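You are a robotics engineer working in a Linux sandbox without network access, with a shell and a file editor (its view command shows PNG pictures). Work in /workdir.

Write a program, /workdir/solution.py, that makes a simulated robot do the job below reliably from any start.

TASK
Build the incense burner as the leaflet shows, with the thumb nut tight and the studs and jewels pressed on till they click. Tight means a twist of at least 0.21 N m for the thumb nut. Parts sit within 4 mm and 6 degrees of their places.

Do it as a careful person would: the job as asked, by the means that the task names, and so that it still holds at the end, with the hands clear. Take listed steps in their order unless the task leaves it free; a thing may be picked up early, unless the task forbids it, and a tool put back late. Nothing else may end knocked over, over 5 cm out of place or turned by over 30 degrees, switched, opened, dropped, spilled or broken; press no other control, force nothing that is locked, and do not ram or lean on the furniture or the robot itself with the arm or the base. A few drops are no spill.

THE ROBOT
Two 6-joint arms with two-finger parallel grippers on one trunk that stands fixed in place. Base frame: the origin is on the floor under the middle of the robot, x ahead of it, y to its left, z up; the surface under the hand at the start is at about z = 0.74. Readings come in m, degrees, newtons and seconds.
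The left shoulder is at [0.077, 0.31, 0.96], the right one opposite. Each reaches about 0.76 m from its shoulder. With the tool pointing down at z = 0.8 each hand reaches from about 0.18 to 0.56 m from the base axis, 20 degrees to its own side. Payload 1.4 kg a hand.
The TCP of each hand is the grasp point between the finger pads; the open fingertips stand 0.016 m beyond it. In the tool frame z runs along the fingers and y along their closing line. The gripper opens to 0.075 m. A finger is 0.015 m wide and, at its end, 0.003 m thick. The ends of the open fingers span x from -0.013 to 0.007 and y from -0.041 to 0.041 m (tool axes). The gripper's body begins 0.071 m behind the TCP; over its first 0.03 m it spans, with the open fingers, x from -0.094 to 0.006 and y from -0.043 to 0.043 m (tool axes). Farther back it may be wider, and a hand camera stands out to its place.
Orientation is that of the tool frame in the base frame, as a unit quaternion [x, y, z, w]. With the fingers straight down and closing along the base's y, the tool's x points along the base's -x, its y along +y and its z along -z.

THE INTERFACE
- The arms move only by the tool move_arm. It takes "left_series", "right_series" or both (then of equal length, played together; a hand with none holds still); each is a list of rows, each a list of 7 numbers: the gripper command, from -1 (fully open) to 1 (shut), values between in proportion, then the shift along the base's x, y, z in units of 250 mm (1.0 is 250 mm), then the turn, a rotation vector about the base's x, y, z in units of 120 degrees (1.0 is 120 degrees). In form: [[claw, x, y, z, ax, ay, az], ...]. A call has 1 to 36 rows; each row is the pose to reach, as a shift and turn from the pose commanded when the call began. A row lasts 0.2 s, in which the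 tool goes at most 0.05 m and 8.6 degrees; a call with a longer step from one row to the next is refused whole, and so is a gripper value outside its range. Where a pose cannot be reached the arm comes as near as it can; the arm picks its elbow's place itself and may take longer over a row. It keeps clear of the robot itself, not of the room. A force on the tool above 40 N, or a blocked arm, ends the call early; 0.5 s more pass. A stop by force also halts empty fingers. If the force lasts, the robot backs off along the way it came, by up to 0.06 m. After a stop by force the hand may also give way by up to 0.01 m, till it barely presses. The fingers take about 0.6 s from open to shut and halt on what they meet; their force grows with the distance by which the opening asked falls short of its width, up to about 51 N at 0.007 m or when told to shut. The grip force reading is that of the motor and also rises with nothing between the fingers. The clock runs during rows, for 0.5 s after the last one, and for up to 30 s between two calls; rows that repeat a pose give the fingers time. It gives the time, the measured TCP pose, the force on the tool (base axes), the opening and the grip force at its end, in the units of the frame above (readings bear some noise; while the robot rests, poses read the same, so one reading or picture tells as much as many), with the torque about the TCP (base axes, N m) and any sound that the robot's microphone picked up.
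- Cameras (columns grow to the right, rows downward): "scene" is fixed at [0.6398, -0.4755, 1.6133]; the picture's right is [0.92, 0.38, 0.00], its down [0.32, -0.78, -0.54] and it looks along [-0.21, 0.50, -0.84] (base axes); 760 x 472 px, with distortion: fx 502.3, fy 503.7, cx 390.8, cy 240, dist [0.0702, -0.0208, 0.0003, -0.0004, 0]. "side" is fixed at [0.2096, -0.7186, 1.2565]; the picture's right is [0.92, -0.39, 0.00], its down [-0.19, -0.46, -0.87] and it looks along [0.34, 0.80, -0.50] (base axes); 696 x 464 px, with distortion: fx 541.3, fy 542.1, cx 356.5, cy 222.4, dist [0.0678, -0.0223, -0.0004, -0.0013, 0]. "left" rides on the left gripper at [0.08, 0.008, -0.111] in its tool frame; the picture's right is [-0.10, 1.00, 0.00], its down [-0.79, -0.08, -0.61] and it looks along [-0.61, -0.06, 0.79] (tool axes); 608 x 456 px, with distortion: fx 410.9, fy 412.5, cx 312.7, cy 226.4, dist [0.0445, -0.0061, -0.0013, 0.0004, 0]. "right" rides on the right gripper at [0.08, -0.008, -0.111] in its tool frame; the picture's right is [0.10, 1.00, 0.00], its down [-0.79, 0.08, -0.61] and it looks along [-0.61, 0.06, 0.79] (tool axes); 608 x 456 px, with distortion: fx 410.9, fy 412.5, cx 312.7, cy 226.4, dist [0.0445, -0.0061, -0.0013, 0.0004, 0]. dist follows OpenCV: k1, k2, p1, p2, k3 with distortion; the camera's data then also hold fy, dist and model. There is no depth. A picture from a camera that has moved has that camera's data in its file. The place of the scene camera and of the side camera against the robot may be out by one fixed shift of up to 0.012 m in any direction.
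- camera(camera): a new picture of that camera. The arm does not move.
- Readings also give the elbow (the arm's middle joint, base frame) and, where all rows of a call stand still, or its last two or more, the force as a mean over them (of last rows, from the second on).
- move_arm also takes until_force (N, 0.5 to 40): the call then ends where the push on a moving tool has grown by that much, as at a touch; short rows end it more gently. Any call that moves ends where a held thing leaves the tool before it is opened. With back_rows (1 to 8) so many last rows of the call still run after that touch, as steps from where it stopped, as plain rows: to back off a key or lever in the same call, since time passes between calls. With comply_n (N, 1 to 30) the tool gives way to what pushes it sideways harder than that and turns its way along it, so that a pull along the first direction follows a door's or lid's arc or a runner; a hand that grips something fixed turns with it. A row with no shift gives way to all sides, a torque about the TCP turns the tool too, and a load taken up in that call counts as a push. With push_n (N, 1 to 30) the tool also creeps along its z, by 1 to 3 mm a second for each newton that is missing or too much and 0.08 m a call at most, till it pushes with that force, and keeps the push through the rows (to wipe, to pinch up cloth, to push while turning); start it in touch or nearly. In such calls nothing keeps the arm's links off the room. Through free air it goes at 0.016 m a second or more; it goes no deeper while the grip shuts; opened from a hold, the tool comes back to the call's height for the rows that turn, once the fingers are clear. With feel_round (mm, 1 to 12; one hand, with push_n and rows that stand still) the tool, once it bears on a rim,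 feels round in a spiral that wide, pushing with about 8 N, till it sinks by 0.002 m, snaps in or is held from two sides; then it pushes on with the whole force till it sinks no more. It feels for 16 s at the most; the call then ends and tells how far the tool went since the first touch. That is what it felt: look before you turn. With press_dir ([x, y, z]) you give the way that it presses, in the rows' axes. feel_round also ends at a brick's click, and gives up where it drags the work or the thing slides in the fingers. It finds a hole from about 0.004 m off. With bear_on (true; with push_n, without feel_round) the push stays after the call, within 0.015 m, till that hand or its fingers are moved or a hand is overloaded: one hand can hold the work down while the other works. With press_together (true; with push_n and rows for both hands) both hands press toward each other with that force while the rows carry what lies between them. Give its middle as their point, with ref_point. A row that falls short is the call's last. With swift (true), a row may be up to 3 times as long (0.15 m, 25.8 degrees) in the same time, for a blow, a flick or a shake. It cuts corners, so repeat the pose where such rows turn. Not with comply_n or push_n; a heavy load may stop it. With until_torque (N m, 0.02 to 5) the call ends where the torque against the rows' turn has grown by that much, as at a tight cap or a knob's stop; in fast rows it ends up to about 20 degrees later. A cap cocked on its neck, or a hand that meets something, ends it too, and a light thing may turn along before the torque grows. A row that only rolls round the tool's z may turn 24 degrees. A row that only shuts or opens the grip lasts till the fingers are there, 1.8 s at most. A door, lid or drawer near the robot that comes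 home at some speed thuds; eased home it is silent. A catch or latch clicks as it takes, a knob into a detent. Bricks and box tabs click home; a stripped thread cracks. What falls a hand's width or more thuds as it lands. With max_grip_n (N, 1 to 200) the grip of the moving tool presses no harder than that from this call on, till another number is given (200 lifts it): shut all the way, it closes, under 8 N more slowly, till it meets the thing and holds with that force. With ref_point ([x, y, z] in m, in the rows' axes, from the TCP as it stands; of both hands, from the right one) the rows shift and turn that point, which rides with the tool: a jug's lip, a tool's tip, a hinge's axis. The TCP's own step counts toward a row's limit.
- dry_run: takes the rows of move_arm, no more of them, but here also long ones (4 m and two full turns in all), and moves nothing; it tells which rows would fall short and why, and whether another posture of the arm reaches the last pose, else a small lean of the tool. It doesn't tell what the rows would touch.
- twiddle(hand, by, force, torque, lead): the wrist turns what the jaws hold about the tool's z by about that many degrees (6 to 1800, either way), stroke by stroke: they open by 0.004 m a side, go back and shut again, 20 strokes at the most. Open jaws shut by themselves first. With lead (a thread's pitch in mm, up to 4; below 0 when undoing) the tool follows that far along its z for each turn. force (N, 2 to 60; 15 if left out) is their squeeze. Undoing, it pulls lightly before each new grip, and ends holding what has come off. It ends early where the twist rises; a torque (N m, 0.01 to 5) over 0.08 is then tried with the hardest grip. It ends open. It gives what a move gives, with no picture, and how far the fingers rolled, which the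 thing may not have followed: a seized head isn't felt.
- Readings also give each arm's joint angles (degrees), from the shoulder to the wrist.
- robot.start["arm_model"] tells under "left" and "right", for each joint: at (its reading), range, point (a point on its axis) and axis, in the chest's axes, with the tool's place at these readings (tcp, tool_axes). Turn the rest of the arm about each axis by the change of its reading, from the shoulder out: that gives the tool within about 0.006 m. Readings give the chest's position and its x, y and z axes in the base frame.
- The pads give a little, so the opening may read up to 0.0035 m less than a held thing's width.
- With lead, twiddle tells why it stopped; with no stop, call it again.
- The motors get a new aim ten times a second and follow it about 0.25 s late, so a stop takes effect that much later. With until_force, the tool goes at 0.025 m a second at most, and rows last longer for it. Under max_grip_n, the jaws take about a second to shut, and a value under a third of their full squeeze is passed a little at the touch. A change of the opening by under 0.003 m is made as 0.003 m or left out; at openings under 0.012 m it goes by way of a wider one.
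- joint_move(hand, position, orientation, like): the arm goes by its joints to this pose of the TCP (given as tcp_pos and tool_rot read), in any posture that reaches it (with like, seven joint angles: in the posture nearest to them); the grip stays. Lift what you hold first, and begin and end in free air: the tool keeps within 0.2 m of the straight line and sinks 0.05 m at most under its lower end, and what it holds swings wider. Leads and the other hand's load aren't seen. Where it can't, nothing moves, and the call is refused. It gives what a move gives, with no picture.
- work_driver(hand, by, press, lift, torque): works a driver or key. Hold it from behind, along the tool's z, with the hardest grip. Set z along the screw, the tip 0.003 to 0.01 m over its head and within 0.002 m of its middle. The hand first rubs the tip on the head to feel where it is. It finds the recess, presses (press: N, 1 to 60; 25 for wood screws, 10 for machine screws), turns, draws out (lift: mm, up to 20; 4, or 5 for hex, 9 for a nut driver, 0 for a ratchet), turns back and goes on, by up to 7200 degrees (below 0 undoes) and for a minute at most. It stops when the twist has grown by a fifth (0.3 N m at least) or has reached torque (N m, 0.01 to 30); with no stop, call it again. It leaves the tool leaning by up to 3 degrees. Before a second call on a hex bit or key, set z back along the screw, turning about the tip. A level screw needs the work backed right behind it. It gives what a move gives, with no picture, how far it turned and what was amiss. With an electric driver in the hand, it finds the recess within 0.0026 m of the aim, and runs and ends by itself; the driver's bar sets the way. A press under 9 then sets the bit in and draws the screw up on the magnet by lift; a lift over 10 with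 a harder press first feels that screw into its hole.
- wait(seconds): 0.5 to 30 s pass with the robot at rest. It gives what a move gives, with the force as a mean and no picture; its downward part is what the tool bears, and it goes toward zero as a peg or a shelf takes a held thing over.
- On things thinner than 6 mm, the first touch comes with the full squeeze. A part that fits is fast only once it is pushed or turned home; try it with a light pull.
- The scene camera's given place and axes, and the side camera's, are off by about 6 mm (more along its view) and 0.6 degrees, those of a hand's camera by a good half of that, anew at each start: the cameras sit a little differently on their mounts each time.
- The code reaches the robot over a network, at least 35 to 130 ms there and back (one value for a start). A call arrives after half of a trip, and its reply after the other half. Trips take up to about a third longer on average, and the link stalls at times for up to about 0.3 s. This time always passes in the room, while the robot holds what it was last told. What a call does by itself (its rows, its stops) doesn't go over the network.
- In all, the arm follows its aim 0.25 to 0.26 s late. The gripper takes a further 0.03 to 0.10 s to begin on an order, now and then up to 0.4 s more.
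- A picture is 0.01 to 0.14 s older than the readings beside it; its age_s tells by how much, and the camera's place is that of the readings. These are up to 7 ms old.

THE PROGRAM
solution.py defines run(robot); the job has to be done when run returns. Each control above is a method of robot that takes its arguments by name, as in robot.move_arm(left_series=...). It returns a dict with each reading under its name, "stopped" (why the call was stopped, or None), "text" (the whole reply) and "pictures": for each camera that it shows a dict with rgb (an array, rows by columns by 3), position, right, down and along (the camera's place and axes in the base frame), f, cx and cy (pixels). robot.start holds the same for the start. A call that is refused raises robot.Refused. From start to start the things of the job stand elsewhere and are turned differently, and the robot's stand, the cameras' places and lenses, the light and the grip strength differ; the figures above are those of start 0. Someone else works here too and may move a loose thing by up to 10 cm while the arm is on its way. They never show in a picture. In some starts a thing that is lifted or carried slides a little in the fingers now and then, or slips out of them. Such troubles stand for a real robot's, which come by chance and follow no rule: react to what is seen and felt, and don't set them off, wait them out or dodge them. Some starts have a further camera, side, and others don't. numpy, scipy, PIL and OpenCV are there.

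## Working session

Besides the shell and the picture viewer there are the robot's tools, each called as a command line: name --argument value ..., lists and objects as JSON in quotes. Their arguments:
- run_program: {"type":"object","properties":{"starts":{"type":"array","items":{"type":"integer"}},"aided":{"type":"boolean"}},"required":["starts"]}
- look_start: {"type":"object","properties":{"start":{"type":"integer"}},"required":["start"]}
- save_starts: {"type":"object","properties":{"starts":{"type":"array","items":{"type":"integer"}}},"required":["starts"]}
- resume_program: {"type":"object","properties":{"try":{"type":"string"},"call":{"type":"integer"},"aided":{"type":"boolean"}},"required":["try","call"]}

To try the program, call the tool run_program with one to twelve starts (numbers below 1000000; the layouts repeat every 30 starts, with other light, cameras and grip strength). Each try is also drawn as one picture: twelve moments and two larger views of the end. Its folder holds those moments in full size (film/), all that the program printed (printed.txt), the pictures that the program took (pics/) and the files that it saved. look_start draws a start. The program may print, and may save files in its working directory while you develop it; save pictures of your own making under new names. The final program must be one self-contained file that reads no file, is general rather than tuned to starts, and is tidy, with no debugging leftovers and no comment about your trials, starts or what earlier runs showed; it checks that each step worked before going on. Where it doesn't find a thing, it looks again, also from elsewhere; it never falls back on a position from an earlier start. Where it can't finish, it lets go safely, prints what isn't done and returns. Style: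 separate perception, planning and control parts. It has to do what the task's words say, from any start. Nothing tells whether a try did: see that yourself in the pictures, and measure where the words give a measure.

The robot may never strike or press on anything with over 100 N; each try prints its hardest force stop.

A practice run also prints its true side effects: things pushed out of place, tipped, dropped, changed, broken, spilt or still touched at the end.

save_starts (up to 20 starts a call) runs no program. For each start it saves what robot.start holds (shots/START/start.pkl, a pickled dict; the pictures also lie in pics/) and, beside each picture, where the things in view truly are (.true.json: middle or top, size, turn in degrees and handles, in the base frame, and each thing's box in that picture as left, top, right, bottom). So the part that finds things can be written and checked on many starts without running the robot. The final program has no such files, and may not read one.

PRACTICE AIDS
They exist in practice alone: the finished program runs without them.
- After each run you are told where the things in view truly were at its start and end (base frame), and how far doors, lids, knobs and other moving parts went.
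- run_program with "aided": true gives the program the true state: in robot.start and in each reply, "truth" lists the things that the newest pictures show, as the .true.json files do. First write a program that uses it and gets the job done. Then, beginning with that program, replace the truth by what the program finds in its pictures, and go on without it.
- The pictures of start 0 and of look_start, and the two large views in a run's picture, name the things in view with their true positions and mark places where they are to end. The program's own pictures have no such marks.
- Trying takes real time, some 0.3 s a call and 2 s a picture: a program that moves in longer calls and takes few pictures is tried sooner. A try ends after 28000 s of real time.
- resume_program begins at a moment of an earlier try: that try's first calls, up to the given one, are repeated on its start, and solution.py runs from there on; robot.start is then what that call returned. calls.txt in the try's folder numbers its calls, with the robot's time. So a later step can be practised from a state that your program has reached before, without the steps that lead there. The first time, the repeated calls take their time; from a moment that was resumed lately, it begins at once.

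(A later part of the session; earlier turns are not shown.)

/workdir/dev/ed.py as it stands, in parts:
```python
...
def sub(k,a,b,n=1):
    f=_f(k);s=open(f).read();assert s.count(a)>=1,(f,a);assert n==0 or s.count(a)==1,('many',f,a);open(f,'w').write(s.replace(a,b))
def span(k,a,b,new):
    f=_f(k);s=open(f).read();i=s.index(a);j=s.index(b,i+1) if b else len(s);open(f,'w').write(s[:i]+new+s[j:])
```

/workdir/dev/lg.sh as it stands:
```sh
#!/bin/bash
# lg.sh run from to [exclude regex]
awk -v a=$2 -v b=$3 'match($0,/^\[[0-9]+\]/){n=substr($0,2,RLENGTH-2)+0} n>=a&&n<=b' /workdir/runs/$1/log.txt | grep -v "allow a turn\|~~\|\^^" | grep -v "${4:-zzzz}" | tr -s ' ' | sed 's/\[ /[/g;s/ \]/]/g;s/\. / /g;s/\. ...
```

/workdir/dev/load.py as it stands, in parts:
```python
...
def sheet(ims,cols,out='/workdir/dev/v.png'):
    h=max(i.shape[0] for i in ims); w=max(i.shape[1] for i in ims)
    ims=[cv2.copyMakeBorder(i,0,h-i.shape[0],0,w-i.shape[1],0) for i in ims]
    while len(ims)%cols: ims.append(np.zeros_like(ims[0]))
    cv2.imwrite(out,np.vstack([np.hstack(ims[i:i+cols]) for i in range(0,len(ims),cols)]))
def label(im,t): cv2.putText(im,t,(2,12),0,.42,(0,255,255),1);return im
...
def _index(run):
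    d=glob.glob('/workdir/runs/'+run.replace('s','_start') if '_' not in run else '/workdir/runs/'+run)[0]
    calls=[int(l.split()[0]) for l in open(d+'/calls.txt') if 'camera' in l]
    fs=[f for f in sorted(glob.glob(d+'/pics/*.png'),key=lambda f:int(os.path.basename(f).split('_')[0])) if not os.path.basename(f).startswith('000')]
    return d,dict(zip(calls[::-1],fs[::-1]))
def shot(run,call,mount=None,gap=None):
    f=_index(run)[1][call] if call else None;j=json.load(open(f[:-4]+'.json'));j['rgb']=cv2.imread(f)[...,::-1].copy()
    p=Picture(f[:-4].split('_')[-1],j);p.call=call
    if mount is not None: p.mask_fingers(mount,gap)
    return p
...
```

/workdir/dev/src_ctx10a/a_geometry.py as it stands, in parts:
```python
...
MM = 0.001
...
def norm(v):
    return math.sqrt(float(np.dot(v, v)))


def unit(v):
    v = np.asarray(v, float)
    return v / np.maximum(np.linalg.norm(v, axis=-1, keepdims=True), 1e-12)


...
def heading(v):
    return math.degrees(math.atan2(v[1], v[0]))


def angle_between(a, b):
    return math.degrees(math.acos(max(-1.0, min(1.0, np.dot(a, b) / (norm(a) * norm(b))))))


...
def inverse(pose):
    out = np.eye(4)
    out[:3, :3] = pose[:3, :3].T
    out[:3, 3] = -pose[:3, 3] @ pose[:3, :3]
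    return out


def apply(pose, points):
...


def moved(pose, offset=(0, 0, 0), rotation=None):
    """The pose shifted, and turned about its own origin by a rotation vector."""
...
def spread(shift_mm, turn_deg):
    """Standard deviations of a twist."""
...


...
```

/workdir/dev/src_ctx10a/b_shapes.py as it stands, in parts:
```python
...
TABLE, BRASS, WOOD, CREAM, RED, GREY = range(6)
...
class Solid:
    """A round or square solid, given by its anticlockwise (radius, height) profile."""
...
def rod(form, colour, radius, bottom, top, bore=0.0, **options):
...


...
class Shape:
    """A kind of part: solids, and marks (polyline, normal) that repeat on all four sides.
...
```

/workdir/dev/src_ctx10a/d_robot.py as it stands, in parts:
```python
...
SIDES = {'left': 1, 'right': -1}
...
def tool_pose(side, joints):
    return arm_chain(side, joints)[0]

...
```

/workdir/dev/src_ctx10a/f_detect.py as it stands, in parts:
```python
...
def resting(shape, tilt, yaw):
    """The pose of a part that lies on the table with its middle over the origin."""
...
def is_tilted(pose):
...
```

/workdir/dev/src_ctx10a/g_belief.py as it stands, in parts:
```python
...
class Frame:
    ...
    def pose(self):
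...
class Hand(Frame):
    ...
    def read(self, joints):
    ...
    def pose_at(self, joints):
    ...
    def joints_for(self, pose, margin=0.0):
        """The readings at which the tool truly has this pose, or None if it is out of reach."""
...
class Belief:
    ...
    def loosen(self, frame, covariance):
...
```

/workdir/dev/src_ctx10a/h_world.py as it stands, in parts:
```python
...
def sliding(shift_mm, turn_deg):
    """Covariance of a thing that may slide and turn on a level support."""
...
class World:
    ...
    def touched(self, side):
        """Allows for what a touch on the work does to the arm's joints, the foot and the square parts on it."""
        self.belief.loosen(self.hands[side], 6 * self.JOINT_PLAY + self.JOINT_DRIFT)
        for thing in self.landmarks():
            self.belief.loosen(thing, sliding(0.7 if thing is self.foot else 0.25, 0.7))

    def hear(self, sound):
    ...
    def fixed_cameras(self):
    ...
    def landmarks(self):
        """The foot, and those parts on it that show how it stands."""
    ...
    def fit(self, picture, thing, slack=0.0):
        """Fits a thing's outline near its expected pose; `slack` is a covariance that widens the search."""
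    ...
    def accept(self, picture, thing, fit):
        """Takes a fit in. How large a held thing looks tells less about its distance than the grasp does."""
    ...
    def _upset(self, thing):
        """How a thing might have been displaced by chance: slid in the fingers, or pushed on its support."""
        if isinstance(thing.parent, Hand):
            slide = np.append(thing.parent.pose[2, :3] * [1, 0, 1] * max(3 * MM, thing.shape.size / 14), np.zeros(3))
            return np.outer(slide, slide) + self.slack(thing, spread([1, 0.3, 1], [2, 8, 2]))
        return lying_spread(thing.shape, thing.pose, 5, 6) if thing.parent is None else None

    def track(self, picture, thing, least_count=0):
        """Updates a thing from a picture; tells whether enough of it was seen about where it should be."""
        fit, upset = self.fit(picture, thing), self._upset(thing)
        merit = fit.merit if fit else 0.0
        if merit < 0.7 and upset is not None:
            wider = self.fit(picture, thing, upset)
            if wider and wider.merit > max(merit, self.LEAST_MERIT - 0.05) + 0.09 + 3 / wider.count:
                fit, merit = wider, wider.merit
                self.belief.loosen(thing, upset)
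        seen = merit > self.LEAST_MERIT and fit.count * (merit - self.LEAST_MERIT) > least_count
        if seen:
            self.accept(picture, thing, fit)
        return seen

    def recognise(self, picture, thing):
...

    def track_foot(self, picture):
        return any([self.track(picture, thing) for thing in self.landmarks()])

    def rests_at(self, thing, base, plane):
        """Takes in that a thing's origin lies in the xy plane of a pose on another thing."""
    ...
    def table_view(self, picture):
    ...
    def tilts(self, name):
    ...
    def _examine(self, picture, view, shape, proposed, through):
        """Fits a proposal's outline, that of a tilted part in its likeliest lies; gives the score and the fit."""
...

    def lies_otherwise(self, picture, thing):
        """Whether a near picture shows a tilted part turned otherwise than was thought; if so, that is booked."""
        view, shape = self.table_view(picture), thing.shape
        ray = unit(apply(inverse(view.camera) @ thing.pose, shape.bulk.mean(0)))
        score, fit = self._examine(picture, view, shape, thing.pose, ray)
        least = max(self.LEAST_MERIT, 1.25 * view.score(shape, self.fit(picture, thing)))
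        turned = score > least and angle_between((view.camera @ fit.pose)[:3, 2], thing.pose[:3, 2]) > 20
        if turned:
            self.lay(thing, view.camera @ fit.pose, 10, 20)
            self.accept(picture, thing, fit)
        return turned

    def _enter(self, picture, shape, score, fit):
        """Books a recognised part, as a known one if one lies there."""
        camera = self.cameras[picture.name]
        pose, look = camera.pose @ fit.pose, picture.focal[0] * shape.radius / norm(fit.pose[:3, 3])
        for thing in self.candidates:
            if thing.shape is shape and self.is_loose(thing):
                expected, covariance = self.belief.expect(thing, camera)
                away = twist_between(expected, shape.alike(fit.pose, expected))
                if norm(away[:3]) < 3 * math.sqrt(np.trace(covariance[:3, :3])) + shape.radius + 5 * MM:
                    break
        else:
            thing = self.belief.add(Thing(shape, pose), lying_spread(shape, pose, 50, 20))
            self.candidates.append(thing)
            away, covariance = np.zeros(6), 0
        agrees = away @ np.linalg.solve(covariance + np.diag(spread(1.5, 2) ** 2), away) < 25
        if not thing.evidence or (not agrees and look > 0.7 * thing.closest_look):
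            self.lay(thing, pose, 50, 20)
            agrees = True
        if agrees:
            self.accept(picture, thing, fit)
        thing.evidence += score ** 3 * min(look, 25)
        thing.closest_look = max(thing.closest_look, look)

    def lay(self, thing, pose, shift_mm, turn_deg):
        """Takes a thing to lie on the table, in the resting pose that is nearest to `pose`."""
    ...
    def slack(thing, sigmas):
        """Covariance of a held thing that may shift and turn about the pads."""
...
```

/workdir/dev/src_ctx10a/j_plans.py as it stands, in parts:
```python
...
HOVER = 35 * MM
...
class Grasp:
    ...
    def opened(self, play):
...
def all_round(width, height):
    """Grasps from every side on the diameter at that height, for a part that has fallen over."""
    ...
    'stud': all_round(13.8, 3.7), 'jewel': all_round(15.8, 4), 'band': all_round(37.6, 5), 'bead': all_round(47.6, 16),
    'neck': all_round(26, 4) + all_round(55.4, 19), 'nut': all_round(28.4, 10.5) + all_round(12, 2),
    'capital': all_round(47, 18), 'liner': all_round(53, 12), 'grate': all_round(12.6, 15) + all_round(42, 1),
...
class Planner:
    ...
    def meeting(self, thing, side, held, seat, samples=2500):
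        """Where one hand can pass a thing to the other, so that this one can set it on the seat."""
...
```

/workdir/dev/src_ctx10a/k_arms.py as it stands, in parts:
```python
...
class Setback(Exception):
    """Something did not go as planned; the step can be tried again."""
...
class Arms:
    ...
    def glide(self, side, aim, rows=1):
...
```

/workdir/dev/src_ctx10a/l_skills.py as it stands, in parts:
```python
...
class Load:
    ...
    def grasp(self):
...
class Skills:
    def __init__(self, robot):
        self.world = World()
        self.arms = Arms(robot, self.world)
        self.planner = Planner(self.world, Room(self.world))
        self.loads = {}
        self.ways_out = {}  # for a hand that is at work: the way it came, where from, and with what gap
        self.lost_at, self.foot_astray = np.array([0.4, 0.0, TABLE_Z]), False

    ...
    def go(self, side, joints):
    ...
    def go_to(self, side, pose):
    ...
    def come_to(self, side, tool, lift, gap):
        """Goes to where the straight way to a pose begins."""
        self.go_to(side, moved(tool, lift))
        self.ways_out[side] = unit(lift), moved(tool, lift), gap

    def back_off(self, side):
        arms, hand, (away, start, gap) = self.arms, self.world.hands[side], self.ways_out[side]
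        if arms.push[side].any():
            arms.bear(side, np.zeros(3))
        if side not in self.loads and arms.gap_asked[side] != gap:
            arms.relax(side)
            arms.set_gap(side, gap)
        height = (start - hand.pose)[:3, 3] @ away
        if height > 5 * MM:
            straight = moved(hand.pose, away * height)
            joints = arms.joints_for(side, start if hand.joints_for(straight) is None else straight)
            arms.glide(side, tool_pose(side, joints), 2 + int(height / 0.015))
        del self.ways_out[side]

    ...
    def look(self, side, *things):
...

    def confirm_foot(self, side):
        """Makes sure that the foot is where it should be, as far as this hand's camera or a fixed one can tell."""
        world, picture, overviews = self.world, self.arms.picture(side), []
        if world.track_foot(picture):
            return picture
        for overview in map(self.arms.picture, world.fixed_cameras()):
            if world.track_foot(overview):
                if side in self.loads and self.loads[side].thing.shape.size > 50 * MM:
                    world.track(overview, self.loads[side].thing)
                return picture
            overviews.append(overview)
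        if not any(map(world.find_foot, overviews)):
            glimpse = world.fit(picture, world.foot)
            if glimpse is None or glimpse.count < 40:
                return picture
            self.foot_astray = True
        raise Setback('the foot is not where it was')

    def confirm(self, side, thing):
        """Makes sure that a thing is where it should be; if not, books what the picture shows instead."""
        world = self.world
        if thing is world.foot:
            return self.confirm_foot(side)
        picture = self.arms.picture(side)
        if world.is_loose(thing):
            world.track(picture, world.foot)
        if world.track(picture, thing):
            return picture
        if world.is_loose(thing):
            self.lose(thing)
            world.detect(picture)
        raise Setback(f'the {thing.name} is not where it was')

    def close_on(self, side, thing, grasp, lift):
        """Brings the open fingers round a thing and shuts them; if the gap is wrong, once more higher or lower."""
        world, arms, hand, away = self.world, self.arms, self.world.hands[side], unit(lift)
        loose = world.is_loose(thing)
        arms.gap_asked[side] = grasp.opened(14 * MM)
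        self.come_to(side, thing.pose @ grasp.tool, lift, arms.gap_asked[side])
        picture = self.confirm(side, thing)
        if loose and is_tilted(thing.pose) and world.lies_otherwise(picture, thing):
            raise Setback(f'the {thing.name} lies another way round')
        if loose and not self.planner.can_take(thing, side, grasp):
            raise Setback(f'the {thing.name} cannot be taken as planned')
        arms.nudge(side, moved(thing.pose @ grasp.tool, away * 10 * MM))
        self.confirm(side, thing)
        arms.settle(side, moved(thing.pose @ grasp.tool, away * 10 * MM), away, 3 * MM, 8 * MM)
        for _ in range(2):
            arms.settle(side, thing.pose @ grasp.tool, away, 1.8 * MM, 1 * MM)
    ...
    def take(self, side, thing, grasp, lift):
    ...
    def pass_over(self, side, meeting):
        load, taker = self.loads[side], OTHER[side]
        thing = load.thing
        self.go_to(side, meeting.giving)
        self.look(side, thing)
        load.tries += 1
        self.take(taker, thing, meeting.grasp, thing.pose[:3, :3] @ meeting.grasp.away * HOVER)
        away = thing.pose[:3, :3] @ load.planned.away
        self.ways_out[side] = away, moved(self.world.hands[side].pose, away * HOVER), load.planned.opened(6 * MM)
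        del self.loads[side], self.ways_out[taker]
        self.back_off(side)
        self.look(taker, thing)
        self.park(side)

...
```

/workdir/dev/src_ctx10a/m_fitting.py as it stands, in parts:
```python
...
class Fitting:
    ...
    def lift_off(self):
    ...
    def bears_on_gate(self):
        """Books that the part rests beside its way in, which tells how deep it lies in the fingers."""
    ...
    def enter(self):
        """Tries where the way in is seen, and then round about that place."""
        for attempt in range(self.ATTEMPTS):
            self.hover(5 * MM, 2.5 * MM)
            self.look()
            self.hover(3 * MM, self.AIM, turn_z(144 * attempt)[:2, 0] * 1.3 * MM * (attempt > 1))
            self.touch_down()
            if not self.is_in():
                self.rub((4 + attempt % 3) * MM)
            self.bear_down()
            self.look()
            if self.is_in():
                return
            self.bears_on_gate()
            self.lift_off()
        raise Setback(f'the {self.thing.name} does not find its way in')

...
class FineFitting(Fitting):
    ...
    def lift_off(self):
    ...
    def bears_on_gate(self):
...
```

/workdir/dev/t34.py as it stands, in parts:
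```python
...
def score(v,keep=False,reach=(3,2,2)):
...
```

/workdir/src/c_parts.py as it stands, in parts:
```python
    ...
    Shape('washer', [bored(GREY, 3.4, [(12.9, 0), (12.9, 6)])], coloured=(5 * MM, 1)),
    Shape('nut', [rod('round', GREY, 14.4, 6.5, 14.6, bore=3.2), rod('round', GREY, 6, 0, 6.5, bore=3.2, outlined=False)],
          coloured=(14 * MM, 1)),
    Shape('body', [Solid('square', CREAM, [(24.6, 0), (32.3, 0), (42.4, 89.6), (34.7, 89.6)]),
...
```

```bash
cd /workdir && PYTHONPATH=dev python - <<'E'
from ed import *
sub('c',"""    Shape('nut', [rod('round', GREY, 14.4, 6.5, 14.6, bore=3.2), rod('round', GREY, 6, 0, 6.5, bore=3.2, outlined=False)],
""","""    Shape('nut', [Solid('round', GREY, [(3.5, 0), (8.6, 0), (8.6, 6.5), (14.4, 6.5), (14.4, 14.6), (3.2, 14.6)])],
""")
sub('j','all_round(28.4, 10.5) + all_round(12, 2)','all_round(28.4, 10.5) + all_round(17.2, 2)')
sub('h',"""            self.belief.loosen(thing, sliding(0.7 if thing is self.foot else 0.25, 0.7))
""","""            play = 0.7 if thing is self.foot else 0.08 if thing.parent is self.foot else 0.3
            self.belief.loosen(thing, sliding(play, 0.7))
""")
sub('h',"max(3 * MM, thing.shape.size / 14)","max(2 * MM, thing.shape.size / 14)")
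sub('h',"self.slack(thing, spread([1, 0.3, 1], [2, 8, 2]))","self.slack(thing, spread([1.8, 0.3, 1.8], [2, 8, 2]))")
sub('h',"""        fit, upset = self.fit(picture, thing), self._upset(thing)
        merit = fit.merit if fit else 0.0
""","""        fit, upset, slack = self.fit(picture, thing), self._upset(thing), 0.0
        merit = fit.merit if fit else 0.0
""")
sub('h',"""                fit, merit = wider, wider.merit
                self.belief.loosen(thing, upset)
""","""                fit, merit, slack = wider, wider.merit, upset
""")
sub('h',"""        if seen:
            self.accept(picture, thing, fit)
""","""        if seen:
            self.belief.loosen(thing, slack)
            self.accept(picture, thing, fit)
""")
sub('h',"""    def track_foot(self, picture):
        return any([self.track(picture, thing) for thing in self.landmarks()])
""","""    def track_foot(self, picture):
        \"\"\"From afar, a few edges that show past an arm are not trusted.\"\"\"
        return any([self.track(picture, thing, 0 if picture.name in SIDES else 12) for thing in self.landmarks()])
""")
span('h','    def lies_otherwise','    def _enter','''    def lies_otherwise(self, picture, thing):
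        """Whether a near picture shows a part lying another way round than was thought; if so, that is booked."""
        shape, tilted = thing.shape, is_tilted(thing.pose)
        if not tilted and 180 not in self.tilts(thing.name):
            return False
        view = self.table_view(picture)
        ray = unit(apply(inverse(view.camera) @ thing.pose, shape.bulk.mean(0)))
        rival = thing.pose if tilted else resting(shape, 180 * (thing.pose[2, 2] > 0), heading(thing.pose[:3, 0]))
        (score, fit), present = self._examine(picture, view, shape, rival, ray), self.fit(picture, thing)
        if score < self.LEAST_MERIT or angle_between((view.camera @ fit.pose)[:3, 2], thing.pose[:3, 2]) < 20:
            return False
        if present and score < view.score(shape, present) * (1.25 if tilted else math.sqrt(present.count / fit.count)):
            return False
        self.lay(thing, view.camera @ fit.pose, 10, 20)
        self.accept(picture, thing, fit)
        return True

''')
sub('l',"if loose and is_tilted(thing.pose) and world.lies_otherwise","if loose and world.lies_otherwise")
span('l','    def confirm_foot','    def confirm(','''    def confirm_foot(self, side):
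        """Makes sure that the foot is where it should be, as far as this hand's camera or a fixed one can tell."""
        world, picture = self.world, self.arms.picture(side)
        if world.track_foot(picture):
            return picture
        overviews = [self.arms.picture(name) for name in world.fixed_cameras()]
        telling = list(filter(world.track_foot, overviews))
        if side in self.loads and self.loads[side].thing.shape.size > 50 * MM:
            for overview in telling:
                world.track(overview, self.loads[side].thing)
        if telling:
            return picture
        if not any(map(world.find_foot, overviews)):
            glimpse = world.fit(picture, world.foot)
            if glimpse is None or glimpse.count < 40:
                return picture
            self.foot_astray = True
        raise Setback('the foot is not where it was')

''')
sub('l',"""        self.go_to(side, moved(tool, lift))
        self.ways_out[side] = unit(lift), moved(tool, lift), gap
""","""        start = self.arms.joints_for(side, moved(tool, lift))
        self.go(side, start)
        self.ways_out[side] = unit(lift), start, gap
""")
sub('l',"""        height = (start - hand.pose)[:3, 3] @ away
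        if height > 5 * MM:
            straight = moved(hand.pose, away * height)
            joints = arms.joints_for(side, start if hand.joints_for(straight) is None else straight)
            arms.glide(side, tool_pose(side, joints), 2 + int(height / 0.015))
""","""        height = (hand.pose_at(start) - hand.pose)[:3, 3] @ away
        if height > 5 * MM:
            straight = hand.joints_for(moved(hand.pose, away * height))
            arms.glide(side, tool_pose(side, start if straight is None else straight), 2 + int(height / 0.015))
""")
sub('l',"the way it came, where from, and with what gap","the way it came, from what posture, and with what gap")
sub('l',"""        self.take(taker, thing, meeting.grasp, thing.pose[:3, :3] @ meeting.grasp.away * HOVER)
        away = thing.pose[:3, :3] @ load.planned.away
        self.ways_out[side] = away, moved(self.world.hands[side].pose, away * HOVER), load.planned.opened(6 * MM)
""","""        away = thing.pose[:3, :3] @ load.planned.away
        clear = self.arms.joints_for(side, moved(self.world.hands[side].pose, away * HOVER))
        self.take(taker, thing, meeting.grasp, thing.pose[:3, :3] @ meeting.grasp.away * HOVER)
        self.ways_out[side] = away, clear, load.planned.opened(6 * MM)
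""")
sub('m',"""        self.look()
        self.bears_on_gate()
        self.lift_off()


class PressFitting""","""        self.look()
        if abs(self.height - self.seat.gate) > 5 * MM:
            raise Setback(f'the {self.thing.name} has shifted in the fingers')
        self.bears_on_gate()
        self.lift_off()


class PressFitting""")
E
cat dev/ed.py; grep -n "ways_out" src/*.py dev/xlib.py; cat dev/xlib.py
```

```text
import glob
def _f(k): return glob.glob(f'/workdir/src/{k}*')[0] if len(k)<3 else '/workdir/'+k
def sub(k,a,b,n=1):
    f=_f(k);s=open(f).read();assert s.count(a)>=1,(f,a);assert n==0 or s.count(a)==1,('many',f,a);open(f,'w').write(s.replace(a,b))
def span(k,a,b,new):
    f=_f(k);s=open(f).read();i=s.index(a);j=s.index(b,i+1) if b else len(s);open(f,'w').write(s[:i]+new+s[j:])
src/l_skills.py:31:        self.ways_out = {}  # for a hand that is at work: the way it came, from what posture, and with what gap
src/l_skills.py:54:        self.ways_out[side] = unit(lift), start, gap
src/l_skills.py:57:        arms, hand, (away, start, gap) = self.arms, self.world.hands[side], self.ways_out[side]
src/l_skills.py:67:        del self.ways_out[side]
src/l_skills.py:244:        way_out, down = self.ways_out[side], self.world.hands[side].pose
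src/l_skills.py:247:            self.ways_out[side] = way_out
src/l_skills.py:265:        self.arms.set_gap(side, self.ways_out[side][2])
src/l_skills.py:279:        self.ways_out[side] = away, clear, load.planned.opened(6 * MM)
src/l_skills.py:280:        del self.loads[side], self.ways_out[taker]
src/l_skills.py:309:        for side in list(self.ways_out):
Skills.foot_astray=False
def resume(robot):
    import glob
    for d in sorted(glob.glob('/workdir/runs/*/cp'),reverse=True):
        for f in glob.glob(d+'/*.pkl'):
            if abs(float(f[:-4].split('_t')[-1] if '_t' in os.path.basename(f) else -9)-robot.start['t'])<3:
                try: o=restore(f,robot)
                except Exception: continue
                A=o[0].skills.arms
                if all(norm(A.read[h][:3,3]-robot.start[h+'_tcp_pos'])<.004 for h in SIDES):
                    log('resumed',f);A._book(robot.start);return o
    raise Exception('no checkpoint at %s'%robot.start['t'])
def go_on(robot,last=99,first=0):
    LEAFLET[:]=LEAFLET[first:last]
    if robot.start['t']>1:
        job=resume(robot)[0];A=job.skills.arms
        if not hasattr(A,'push'): A.push={s:np.zeros(3) for s in SIDES};A.commanded=dict(A.aim);job.nut_tight=True
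    else:
        job=Job(robot);job.skills.survey()
    job.build();return job
```

```bash
cd /workdir && N=30 W=200 dev/lg.sh 036_start204 625 634 'None'; N=60 W=130 dev/lg.sh 036_start211 590 690 'None\|strip\|body\|lid\|liner\|foot\|capital' | head -40
```

```text
[626] fit left nut n165 sup 0.59 surprise 0.6 [-0 -0 -0.1 0.2 0.1 0]
[626] fit left nut n157 sup 0.63 surprise 1.9 [-0.2 -0.3 -0.1 -2.5 4 0.2]
[626] ## lay nut left [413 222 759] lie 0
[628] fit left nut n165 sup 0.54 surprise 0.7 [-0.1 -0 -0.1 0.2 0.1 -0]
[628] fit left nut n157 sup 0.61 surprise 1.9 [0.3 -0.6 -0.2 -2.5 3.9 0]
[629] nudge l [0.9 1.2 29.5] -> [-1.6 1.4 1.8 -0.2 -0 -0.1] F [0.0, -0.4, 0.2]
[630] fit left nut n165 sup 0.53 surprise 0.7 [0 -0.2 -0 0.1 0.1 -0]
[630] fit left nut n157 sup 0.62 surprise 2.1 [0.7 -0.7 -0.3 -2.5 3.8 -0]
[631] TEXT move_arm stopped in row 2 (left hand): the force on the tool passed its limit at 40 N (the readings are from after the stop); the commanded pose is now the measured one ['stopped in row 2 (
[631] ## SETBACK the left arm was stopped (stopped in row 2 (left hand): the force on the tool passed its limit at 40 N (the readings are from after the stop); the commanded pose is now the measured o
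[632] ## lay nut left [393 397 759] lie 0
[634] fit left nut n163 sup 0.48 surprise 0.4 [-0 -0 -0 0 0.1 -0]
[634] fit left nut n157 sup 0.59 surprise 2.0 [0.8 -0.1 -0.2 -4.6 1.1 0]
[591] fit right band n215 sup 0.81 surprise 2.1 [0.8 -0.4 0.5 0.1 -0 -0]
[591] ## DONE band [0.3 -0.6 0.3 0 -0 -0] cpu 87
[591] ## move neck left cost 0.2 tilt 5 [366 165 752] to [372 21 836]
[594] fit left neck n225 sup 0.13 surprise 1.3 [-2.7 5.4 -0.3 -0 -0 0]
[594] ## SETBACK the neck is not where it was
[594] ## search neck
[662] ## SETBACK no further neck is to be seen
[662] ## search neck
[671] ## move neck left cost 0.8 tilt 5 [296 205 752] to [372 20 836]
[673] fit left neck n223 sup 0.62 surprise 0.8 [0.2 -0.2 0.3 0.1 0 0]
[673] fit left neck n223 sup 0.62 surprise 0.4 [0.2 -0.2 0.4 0 0 0]
[674] nudge l [-1 2.9 24] -> [1.7 -1.2 1.9 0 -0.5 -0] F [0.2, 0.3, 0.0]
[675] fit left neck n223 sup 0.64 surprise 0.8 [-0.3 0.1 0.1 -0.1 -0 0]
[675] fit left neck n223 sup 0.65 surprise 0.3 [-0.4 0.1 0.1 -0.1 -0 0]
[676] nudge l [1.7 -1.3 12] -> [-0.1 -0.1 0 -0.1 0 -0.3] F [-0.3, -0.3, 0.6]
[677] gap l 0.0 -> 54.5 51.0
[678] fit left neck n220 sup 0.61 surprise 1.0 [0.3 0.2 -0 0 -0.9 0]
[678] fit left neck n212 sup 0.62 surprise 0.5 [0.3 0.2 0 0 -1.1 0]
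[680] fit left neck n218 sup 0.61 surprise 0.5 [0 0 -0.1 0.2 0 0]
[680] fit left neck n217 sup 0.62 surprise 0.3 [-0 0.4 0.2 0.6 0.1 0]
[680] ## fit neck left cost 0.7 tilt 5 [-40 36 83 55 0 -39]
[682] fit left neck n219 sup 0.63 surprise 0.2 [-0 0 -0 0.1 0 -0]
[682] fit left neck n217 sup 0.64 surprise 0.1 [-0 0.1 -0 0.2 0 -0]
[682] look neck AT [0.9 2.2 36.4 0.3 -0 0] F [4.4, -1.5, 1.2]
[683] nudge l [1 2.1 31.4] -> [0.4 0.3 -1.7 0.1 -0.2 0.1] F [0.7, 0.0, 0.1]
[683] hover neck AT [0.5 0.4 3.3 0.1 -0.2 0] F [0.7, 0.0, 0.1]
[684] fit left neck n214 sup 0.66 surprise 0.2 [-0 0 -0 0 0 0]
[684] fit left neck n214 sup 0.66 surprise 0.1 [0 0 -0.1 0.1 0 0]
[684] look neck AT [-0 0.1 3.3 0.1 -0.1 0] F [0.7, 0.0, 0.1]
[684] hover neck AT [-0 0.1 3.3 0.1 -0.1 0] F [0.7, 0.0, 0.1]
[685] sink neck AT [-0.5 0.6 -5.4 0.1 -0.1 -0] F [0.2, -0.2, -0.6]
[686] sink neck AT [-0.3 0.7 -13.9 -0 -0.2 -0] F [0.0, 0.2, -0.1]
[687] fit left neck n205 sup 0.70 surprise 0.2 [-0 0 -0 0 0 0]
[687] look neck AT [-0.6 0.2 -14.1 0 -0.2 0] F [0.0, 0.2, -0.1]
[688] nudge l [-0.7 0.3 27.4] -> [-0.5 -0.3 0.9 0.3 0.2 -0.1] F [0.9, 0.7, 0.7]
[689] fit left neck n190 sup 0.70 surprise 0.4 [-0.1 0 0.1 0 0 -0]
[689] fit left neck n189 sup 0.71 surprise 0.3 [-0.4 0.1 0.4 0.2 0.3 0]
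[689] look neck AT [-0.3 0.2 -40.6 0.4 0.3 -0] F [0.9, 0.7, 0.7]
[690] nudge l [-0.1 -0 9.9] -> [0.9 -0.4 2.6 0 -0 0.1] F [1.7, -2.5, 4.2]
```

```bash
cd /workdir && N=30 W=150 dev/lg.sh 036_start204 617 642 'None\|TEXT' | grep -v "n157"; sed -n 629,633p runs/036_start204/calls.txt; cat > dev/t38.py <<'E'
exec(open('/workdir/dev/load.py').read())
run='036_start211';I=_index(run)[1];cs=[c for c in sorted(I) if 593<c<672]
print(cs);cs=cs[:6]+cs[-3:]
sheet([label(cv2.resize(np.clip(shot(run,c).rgb[::-1,::-1,::-1],0,255).astype(np.uint8),None,fx=.8,fy=.8),str(c)) for c in cs],3)
M=pickle.load(open('runs/036_start204/moves.pkl','rb'))
for m in M:
    if abs(m[7][2])>0 and norm(m[3][:2,3]-[.413,.222])<.02 and m[3][2,3]<.8: print(m[6],*[(x[:3,3]/MM).round(1) for x in m[1:5]],m[7])
E
python dev/t38.py
```

```text
[617] fit left capital n151 sup 0.77 surprise 1.0 [-0.9 -1 -0.4 -0 0.3 -0.2]
[617] fit left foot n23 sup 0.58 surprise 1.3 [-0.2 0.2 -0.3 -0 -0.1 -0.1]
[617] fit left foot n22 sup 0.62 surprise 0.3 [-1.2 1 -0 0 -0 -0.1]
[617] fit left washer n200 sup 0.61 surprise 2.0 [0.2 -0.3 0.8 -0.4 -0.3 0]
[617] ## DONE washer [0.7 0.6 0.6 0.2 -0.3 0] cpu 80
[617] ## move nut left cost -0.3 tilt 40 [671 118 747] to [420 220 740]
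[619] fit left nut n181 sup 0.65 surprise 1.7 [-1.7 -0 1.1 -0.1 -0.2 -0]
[619] fit left nut n181 sup 0.66 surprise 1.4 [-2.9 0.4 1.9 -0.2 -0.4 -0]
[620] nudge l [1.9 0.9 26.8] -> [1.6 -0 3.5 -0.1 -0.4 0.1] F [-0.4, -0.4, 1.2]
[621] fit left nut n181 sup 0.62 surprise 1.5 [-0.7 -0.6 0 -0.2 -0.2 -0]
[621] fit left nut n181 sup 0.63 surprise 1.2 [-1.8 -0.3 0.5 -0.2 -0.3 -0]
[622] nudge l [2.4 0.5 13.5] -> [-0.1 -0.2 -0.9 0 0.1 0.1] F [0.1, 0.0, 0.7]
[623] gap l 0.0 -> 27.9 53.5
[624] fit left nut n163 sup 0.59 surprise 3.9 [1.2 0.6 0.9 2.9 -2.5 0]
[624] fit left nut n160 sup 0.62 surprise 2.2 [1 1 1 3.7 -3 0]
[626] fit left nut n165 sup 0.59 surprise 0.6 [-0 -0 -0.1 0.2 0.1 0]
[626] ## lay nut left [413 222 759] lie 0
[628] fit left nut n165 sup 0.54 surprise 0.7 [-0.1 -0 -0.1 0.2 0.1 -0]
[629] nudge l [0.9 1.2 29.5] -> [-1.6 1.4 1.8 -0.2 -0 -0.1] F [0.0, -0.4, 0.2]
[630] fit left nut n165 sup 0.53 surprise 0.7 [0 -0.2 -0 0.1 0.1 -0]
[631] ## SETBACK the left arm was stopped (stopped in row 2 (left hand): the force on the tool passed its limit at 40 N (the readings are from after t
[632] ## lay nut left [393 397 759] lie 0
[634] fit left nut n163 sup 0.48 surprise 0.4 [-0 -0 -0 0 0.1 -0]
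[635] nudge l [-4 -2.2 29.3] -> [0.5 0.5 1.1 -0 0.2 0] F [-0.7, -0.2, 0.4]
[636] fit left nut n163 sup 0.49 surprise 0.5 [0 0 0 -0 0.1 0]
629 896.4 s move_arm
630 896.5 s camera
631 897.5 s move_arm
632 899.2 s move_arm
633 901.6 s move_arm
[594, 596, 598, 600, 602, 604, 607, 611, 614, 616, 618, 620, 623, 626, 628, 631, 634, 637, 640, 642, 645, 648, 650, 652, 654, 656, 658, 660, 662, 665, 667, 669, 671]
follow [655.6 120.6 790.2] [653.2 121.6 782.9] [404.7 224.9 785.4] [405.  224.  784.1] [1.2, 0.0, -1.6]
glide [404.7 224.9 785.4] [405.  224.  784.1] [403.6 223.6 755.7] [402.3 224.  756.1] [0.0, -0.4, 0.2]
glide [403.6 223.6 755.7] [402.3 224.  756.1] [405.1 222.2 746.8] [402.9 223.7 751.7] [-0.8, 0.1, 2.2]
glide [402.9 223.7 751.7] [402.9 223.7 751.7] [403.7 225.9 785.3] [399.  225.  781.7] [-1.0, 0.4, -1.9]
```

View /workdir/dev/v.png

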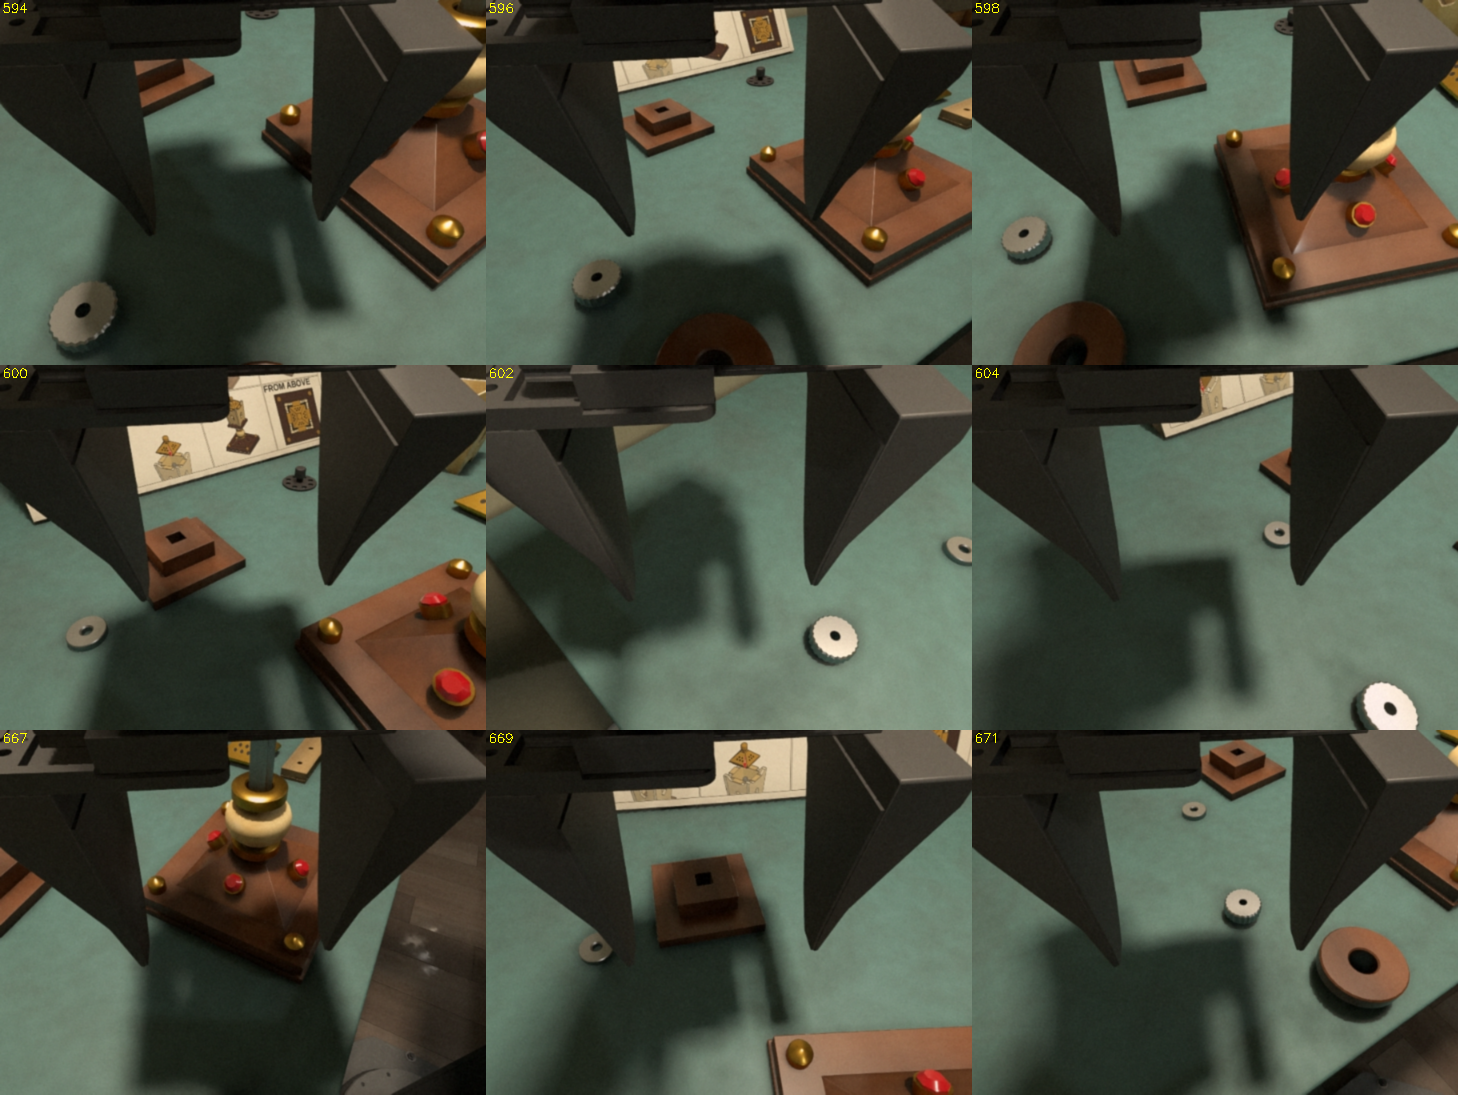

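```bash
cd /workdir && wc -l src/*.py && cat dev/build.sh && ls dev runs | head -120
```

```text
   145 src/a_geometry.py
   202 src/b_shapes.py
    44 src/c_parts.py
   163 src/d_robot.py
   255 src/e_picture.py
   176 src/f_detect.py
   147 src/g_belief.py
   357 src/h_world.py
   143 src/i_routes.py
   349 src/j_plans.py
   174 src/k_arms.py
   314 src/l_skills.py
   381 src/m_fitting.py
   259 src/n_job.py
  3109 total
#!/bin/sh
cd /workdir && cat src/*.py dev/hooks.py "$@" > solution.py && python -m py_compile solution.py
dev:
ba0.py
base0.py
build.sh
cal0.pkl
cal1.pkl
campose.pkl
campose.py
col.pkl
colstat.py
dims.py
e1.py
e2.py
e3.py
e4.py
e5.py
ed.py
errdata.pkl
errfield.py
errfit.py
f_1_open.png
f_1_shut.png
f_3_open.png
f_3_shut.png
fingers.py
fitdims.py
footviews.pkl
footviews.py
ft.py
gate.py
grid.py
hooks.py
kin_check.py
lg.sh
load.py
m0.png
m1.png
m2.png
m3.png
m4.png
mock.py
mock_extra.py
mont.py
montage.py
mounts.pkl
ortho.py
reach.py
sb.py
src_ctx10a
src_ctx3
src_ctx4
src_ctx5a
src_ctx6a
src_ctx7a
src_ctx8a
src_ctx9a
stats.py
survey_test.py
t1.py
t10.py
t11.py
t12.py
t13.py
t14.py
t15.py
t16.py
t17.py
t18.py
t19.py
t2.py
t20.py
t21.py
t22.py
t23.py
t24.py
t25.py
t26.py
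t27.py
t28.py
t29.py
t3.py
t30.py
t31.py
t32.py
t33.py
t34.py
t35.py
t36.py
t37.py
t38.py
t4.py
t5.py
t6.py
t7.py
t8.py
t9.py
ups.py
v.png
v.py
v0.png
v1.png
v2.png
v_capital.png
v_nut.png
v_stud.png
viewplan.py
world_006_start0.pkl
world_006_start1.pkl
world_006_start17.pkl
world_006_start21.pkl
world_006_start3.pkl
world_006_start44.pkl
world_006_start7.pkl
world_006_start9.pkl
x1.py
x2.py
x3.py
x4.py
x5.py
x6.py
```

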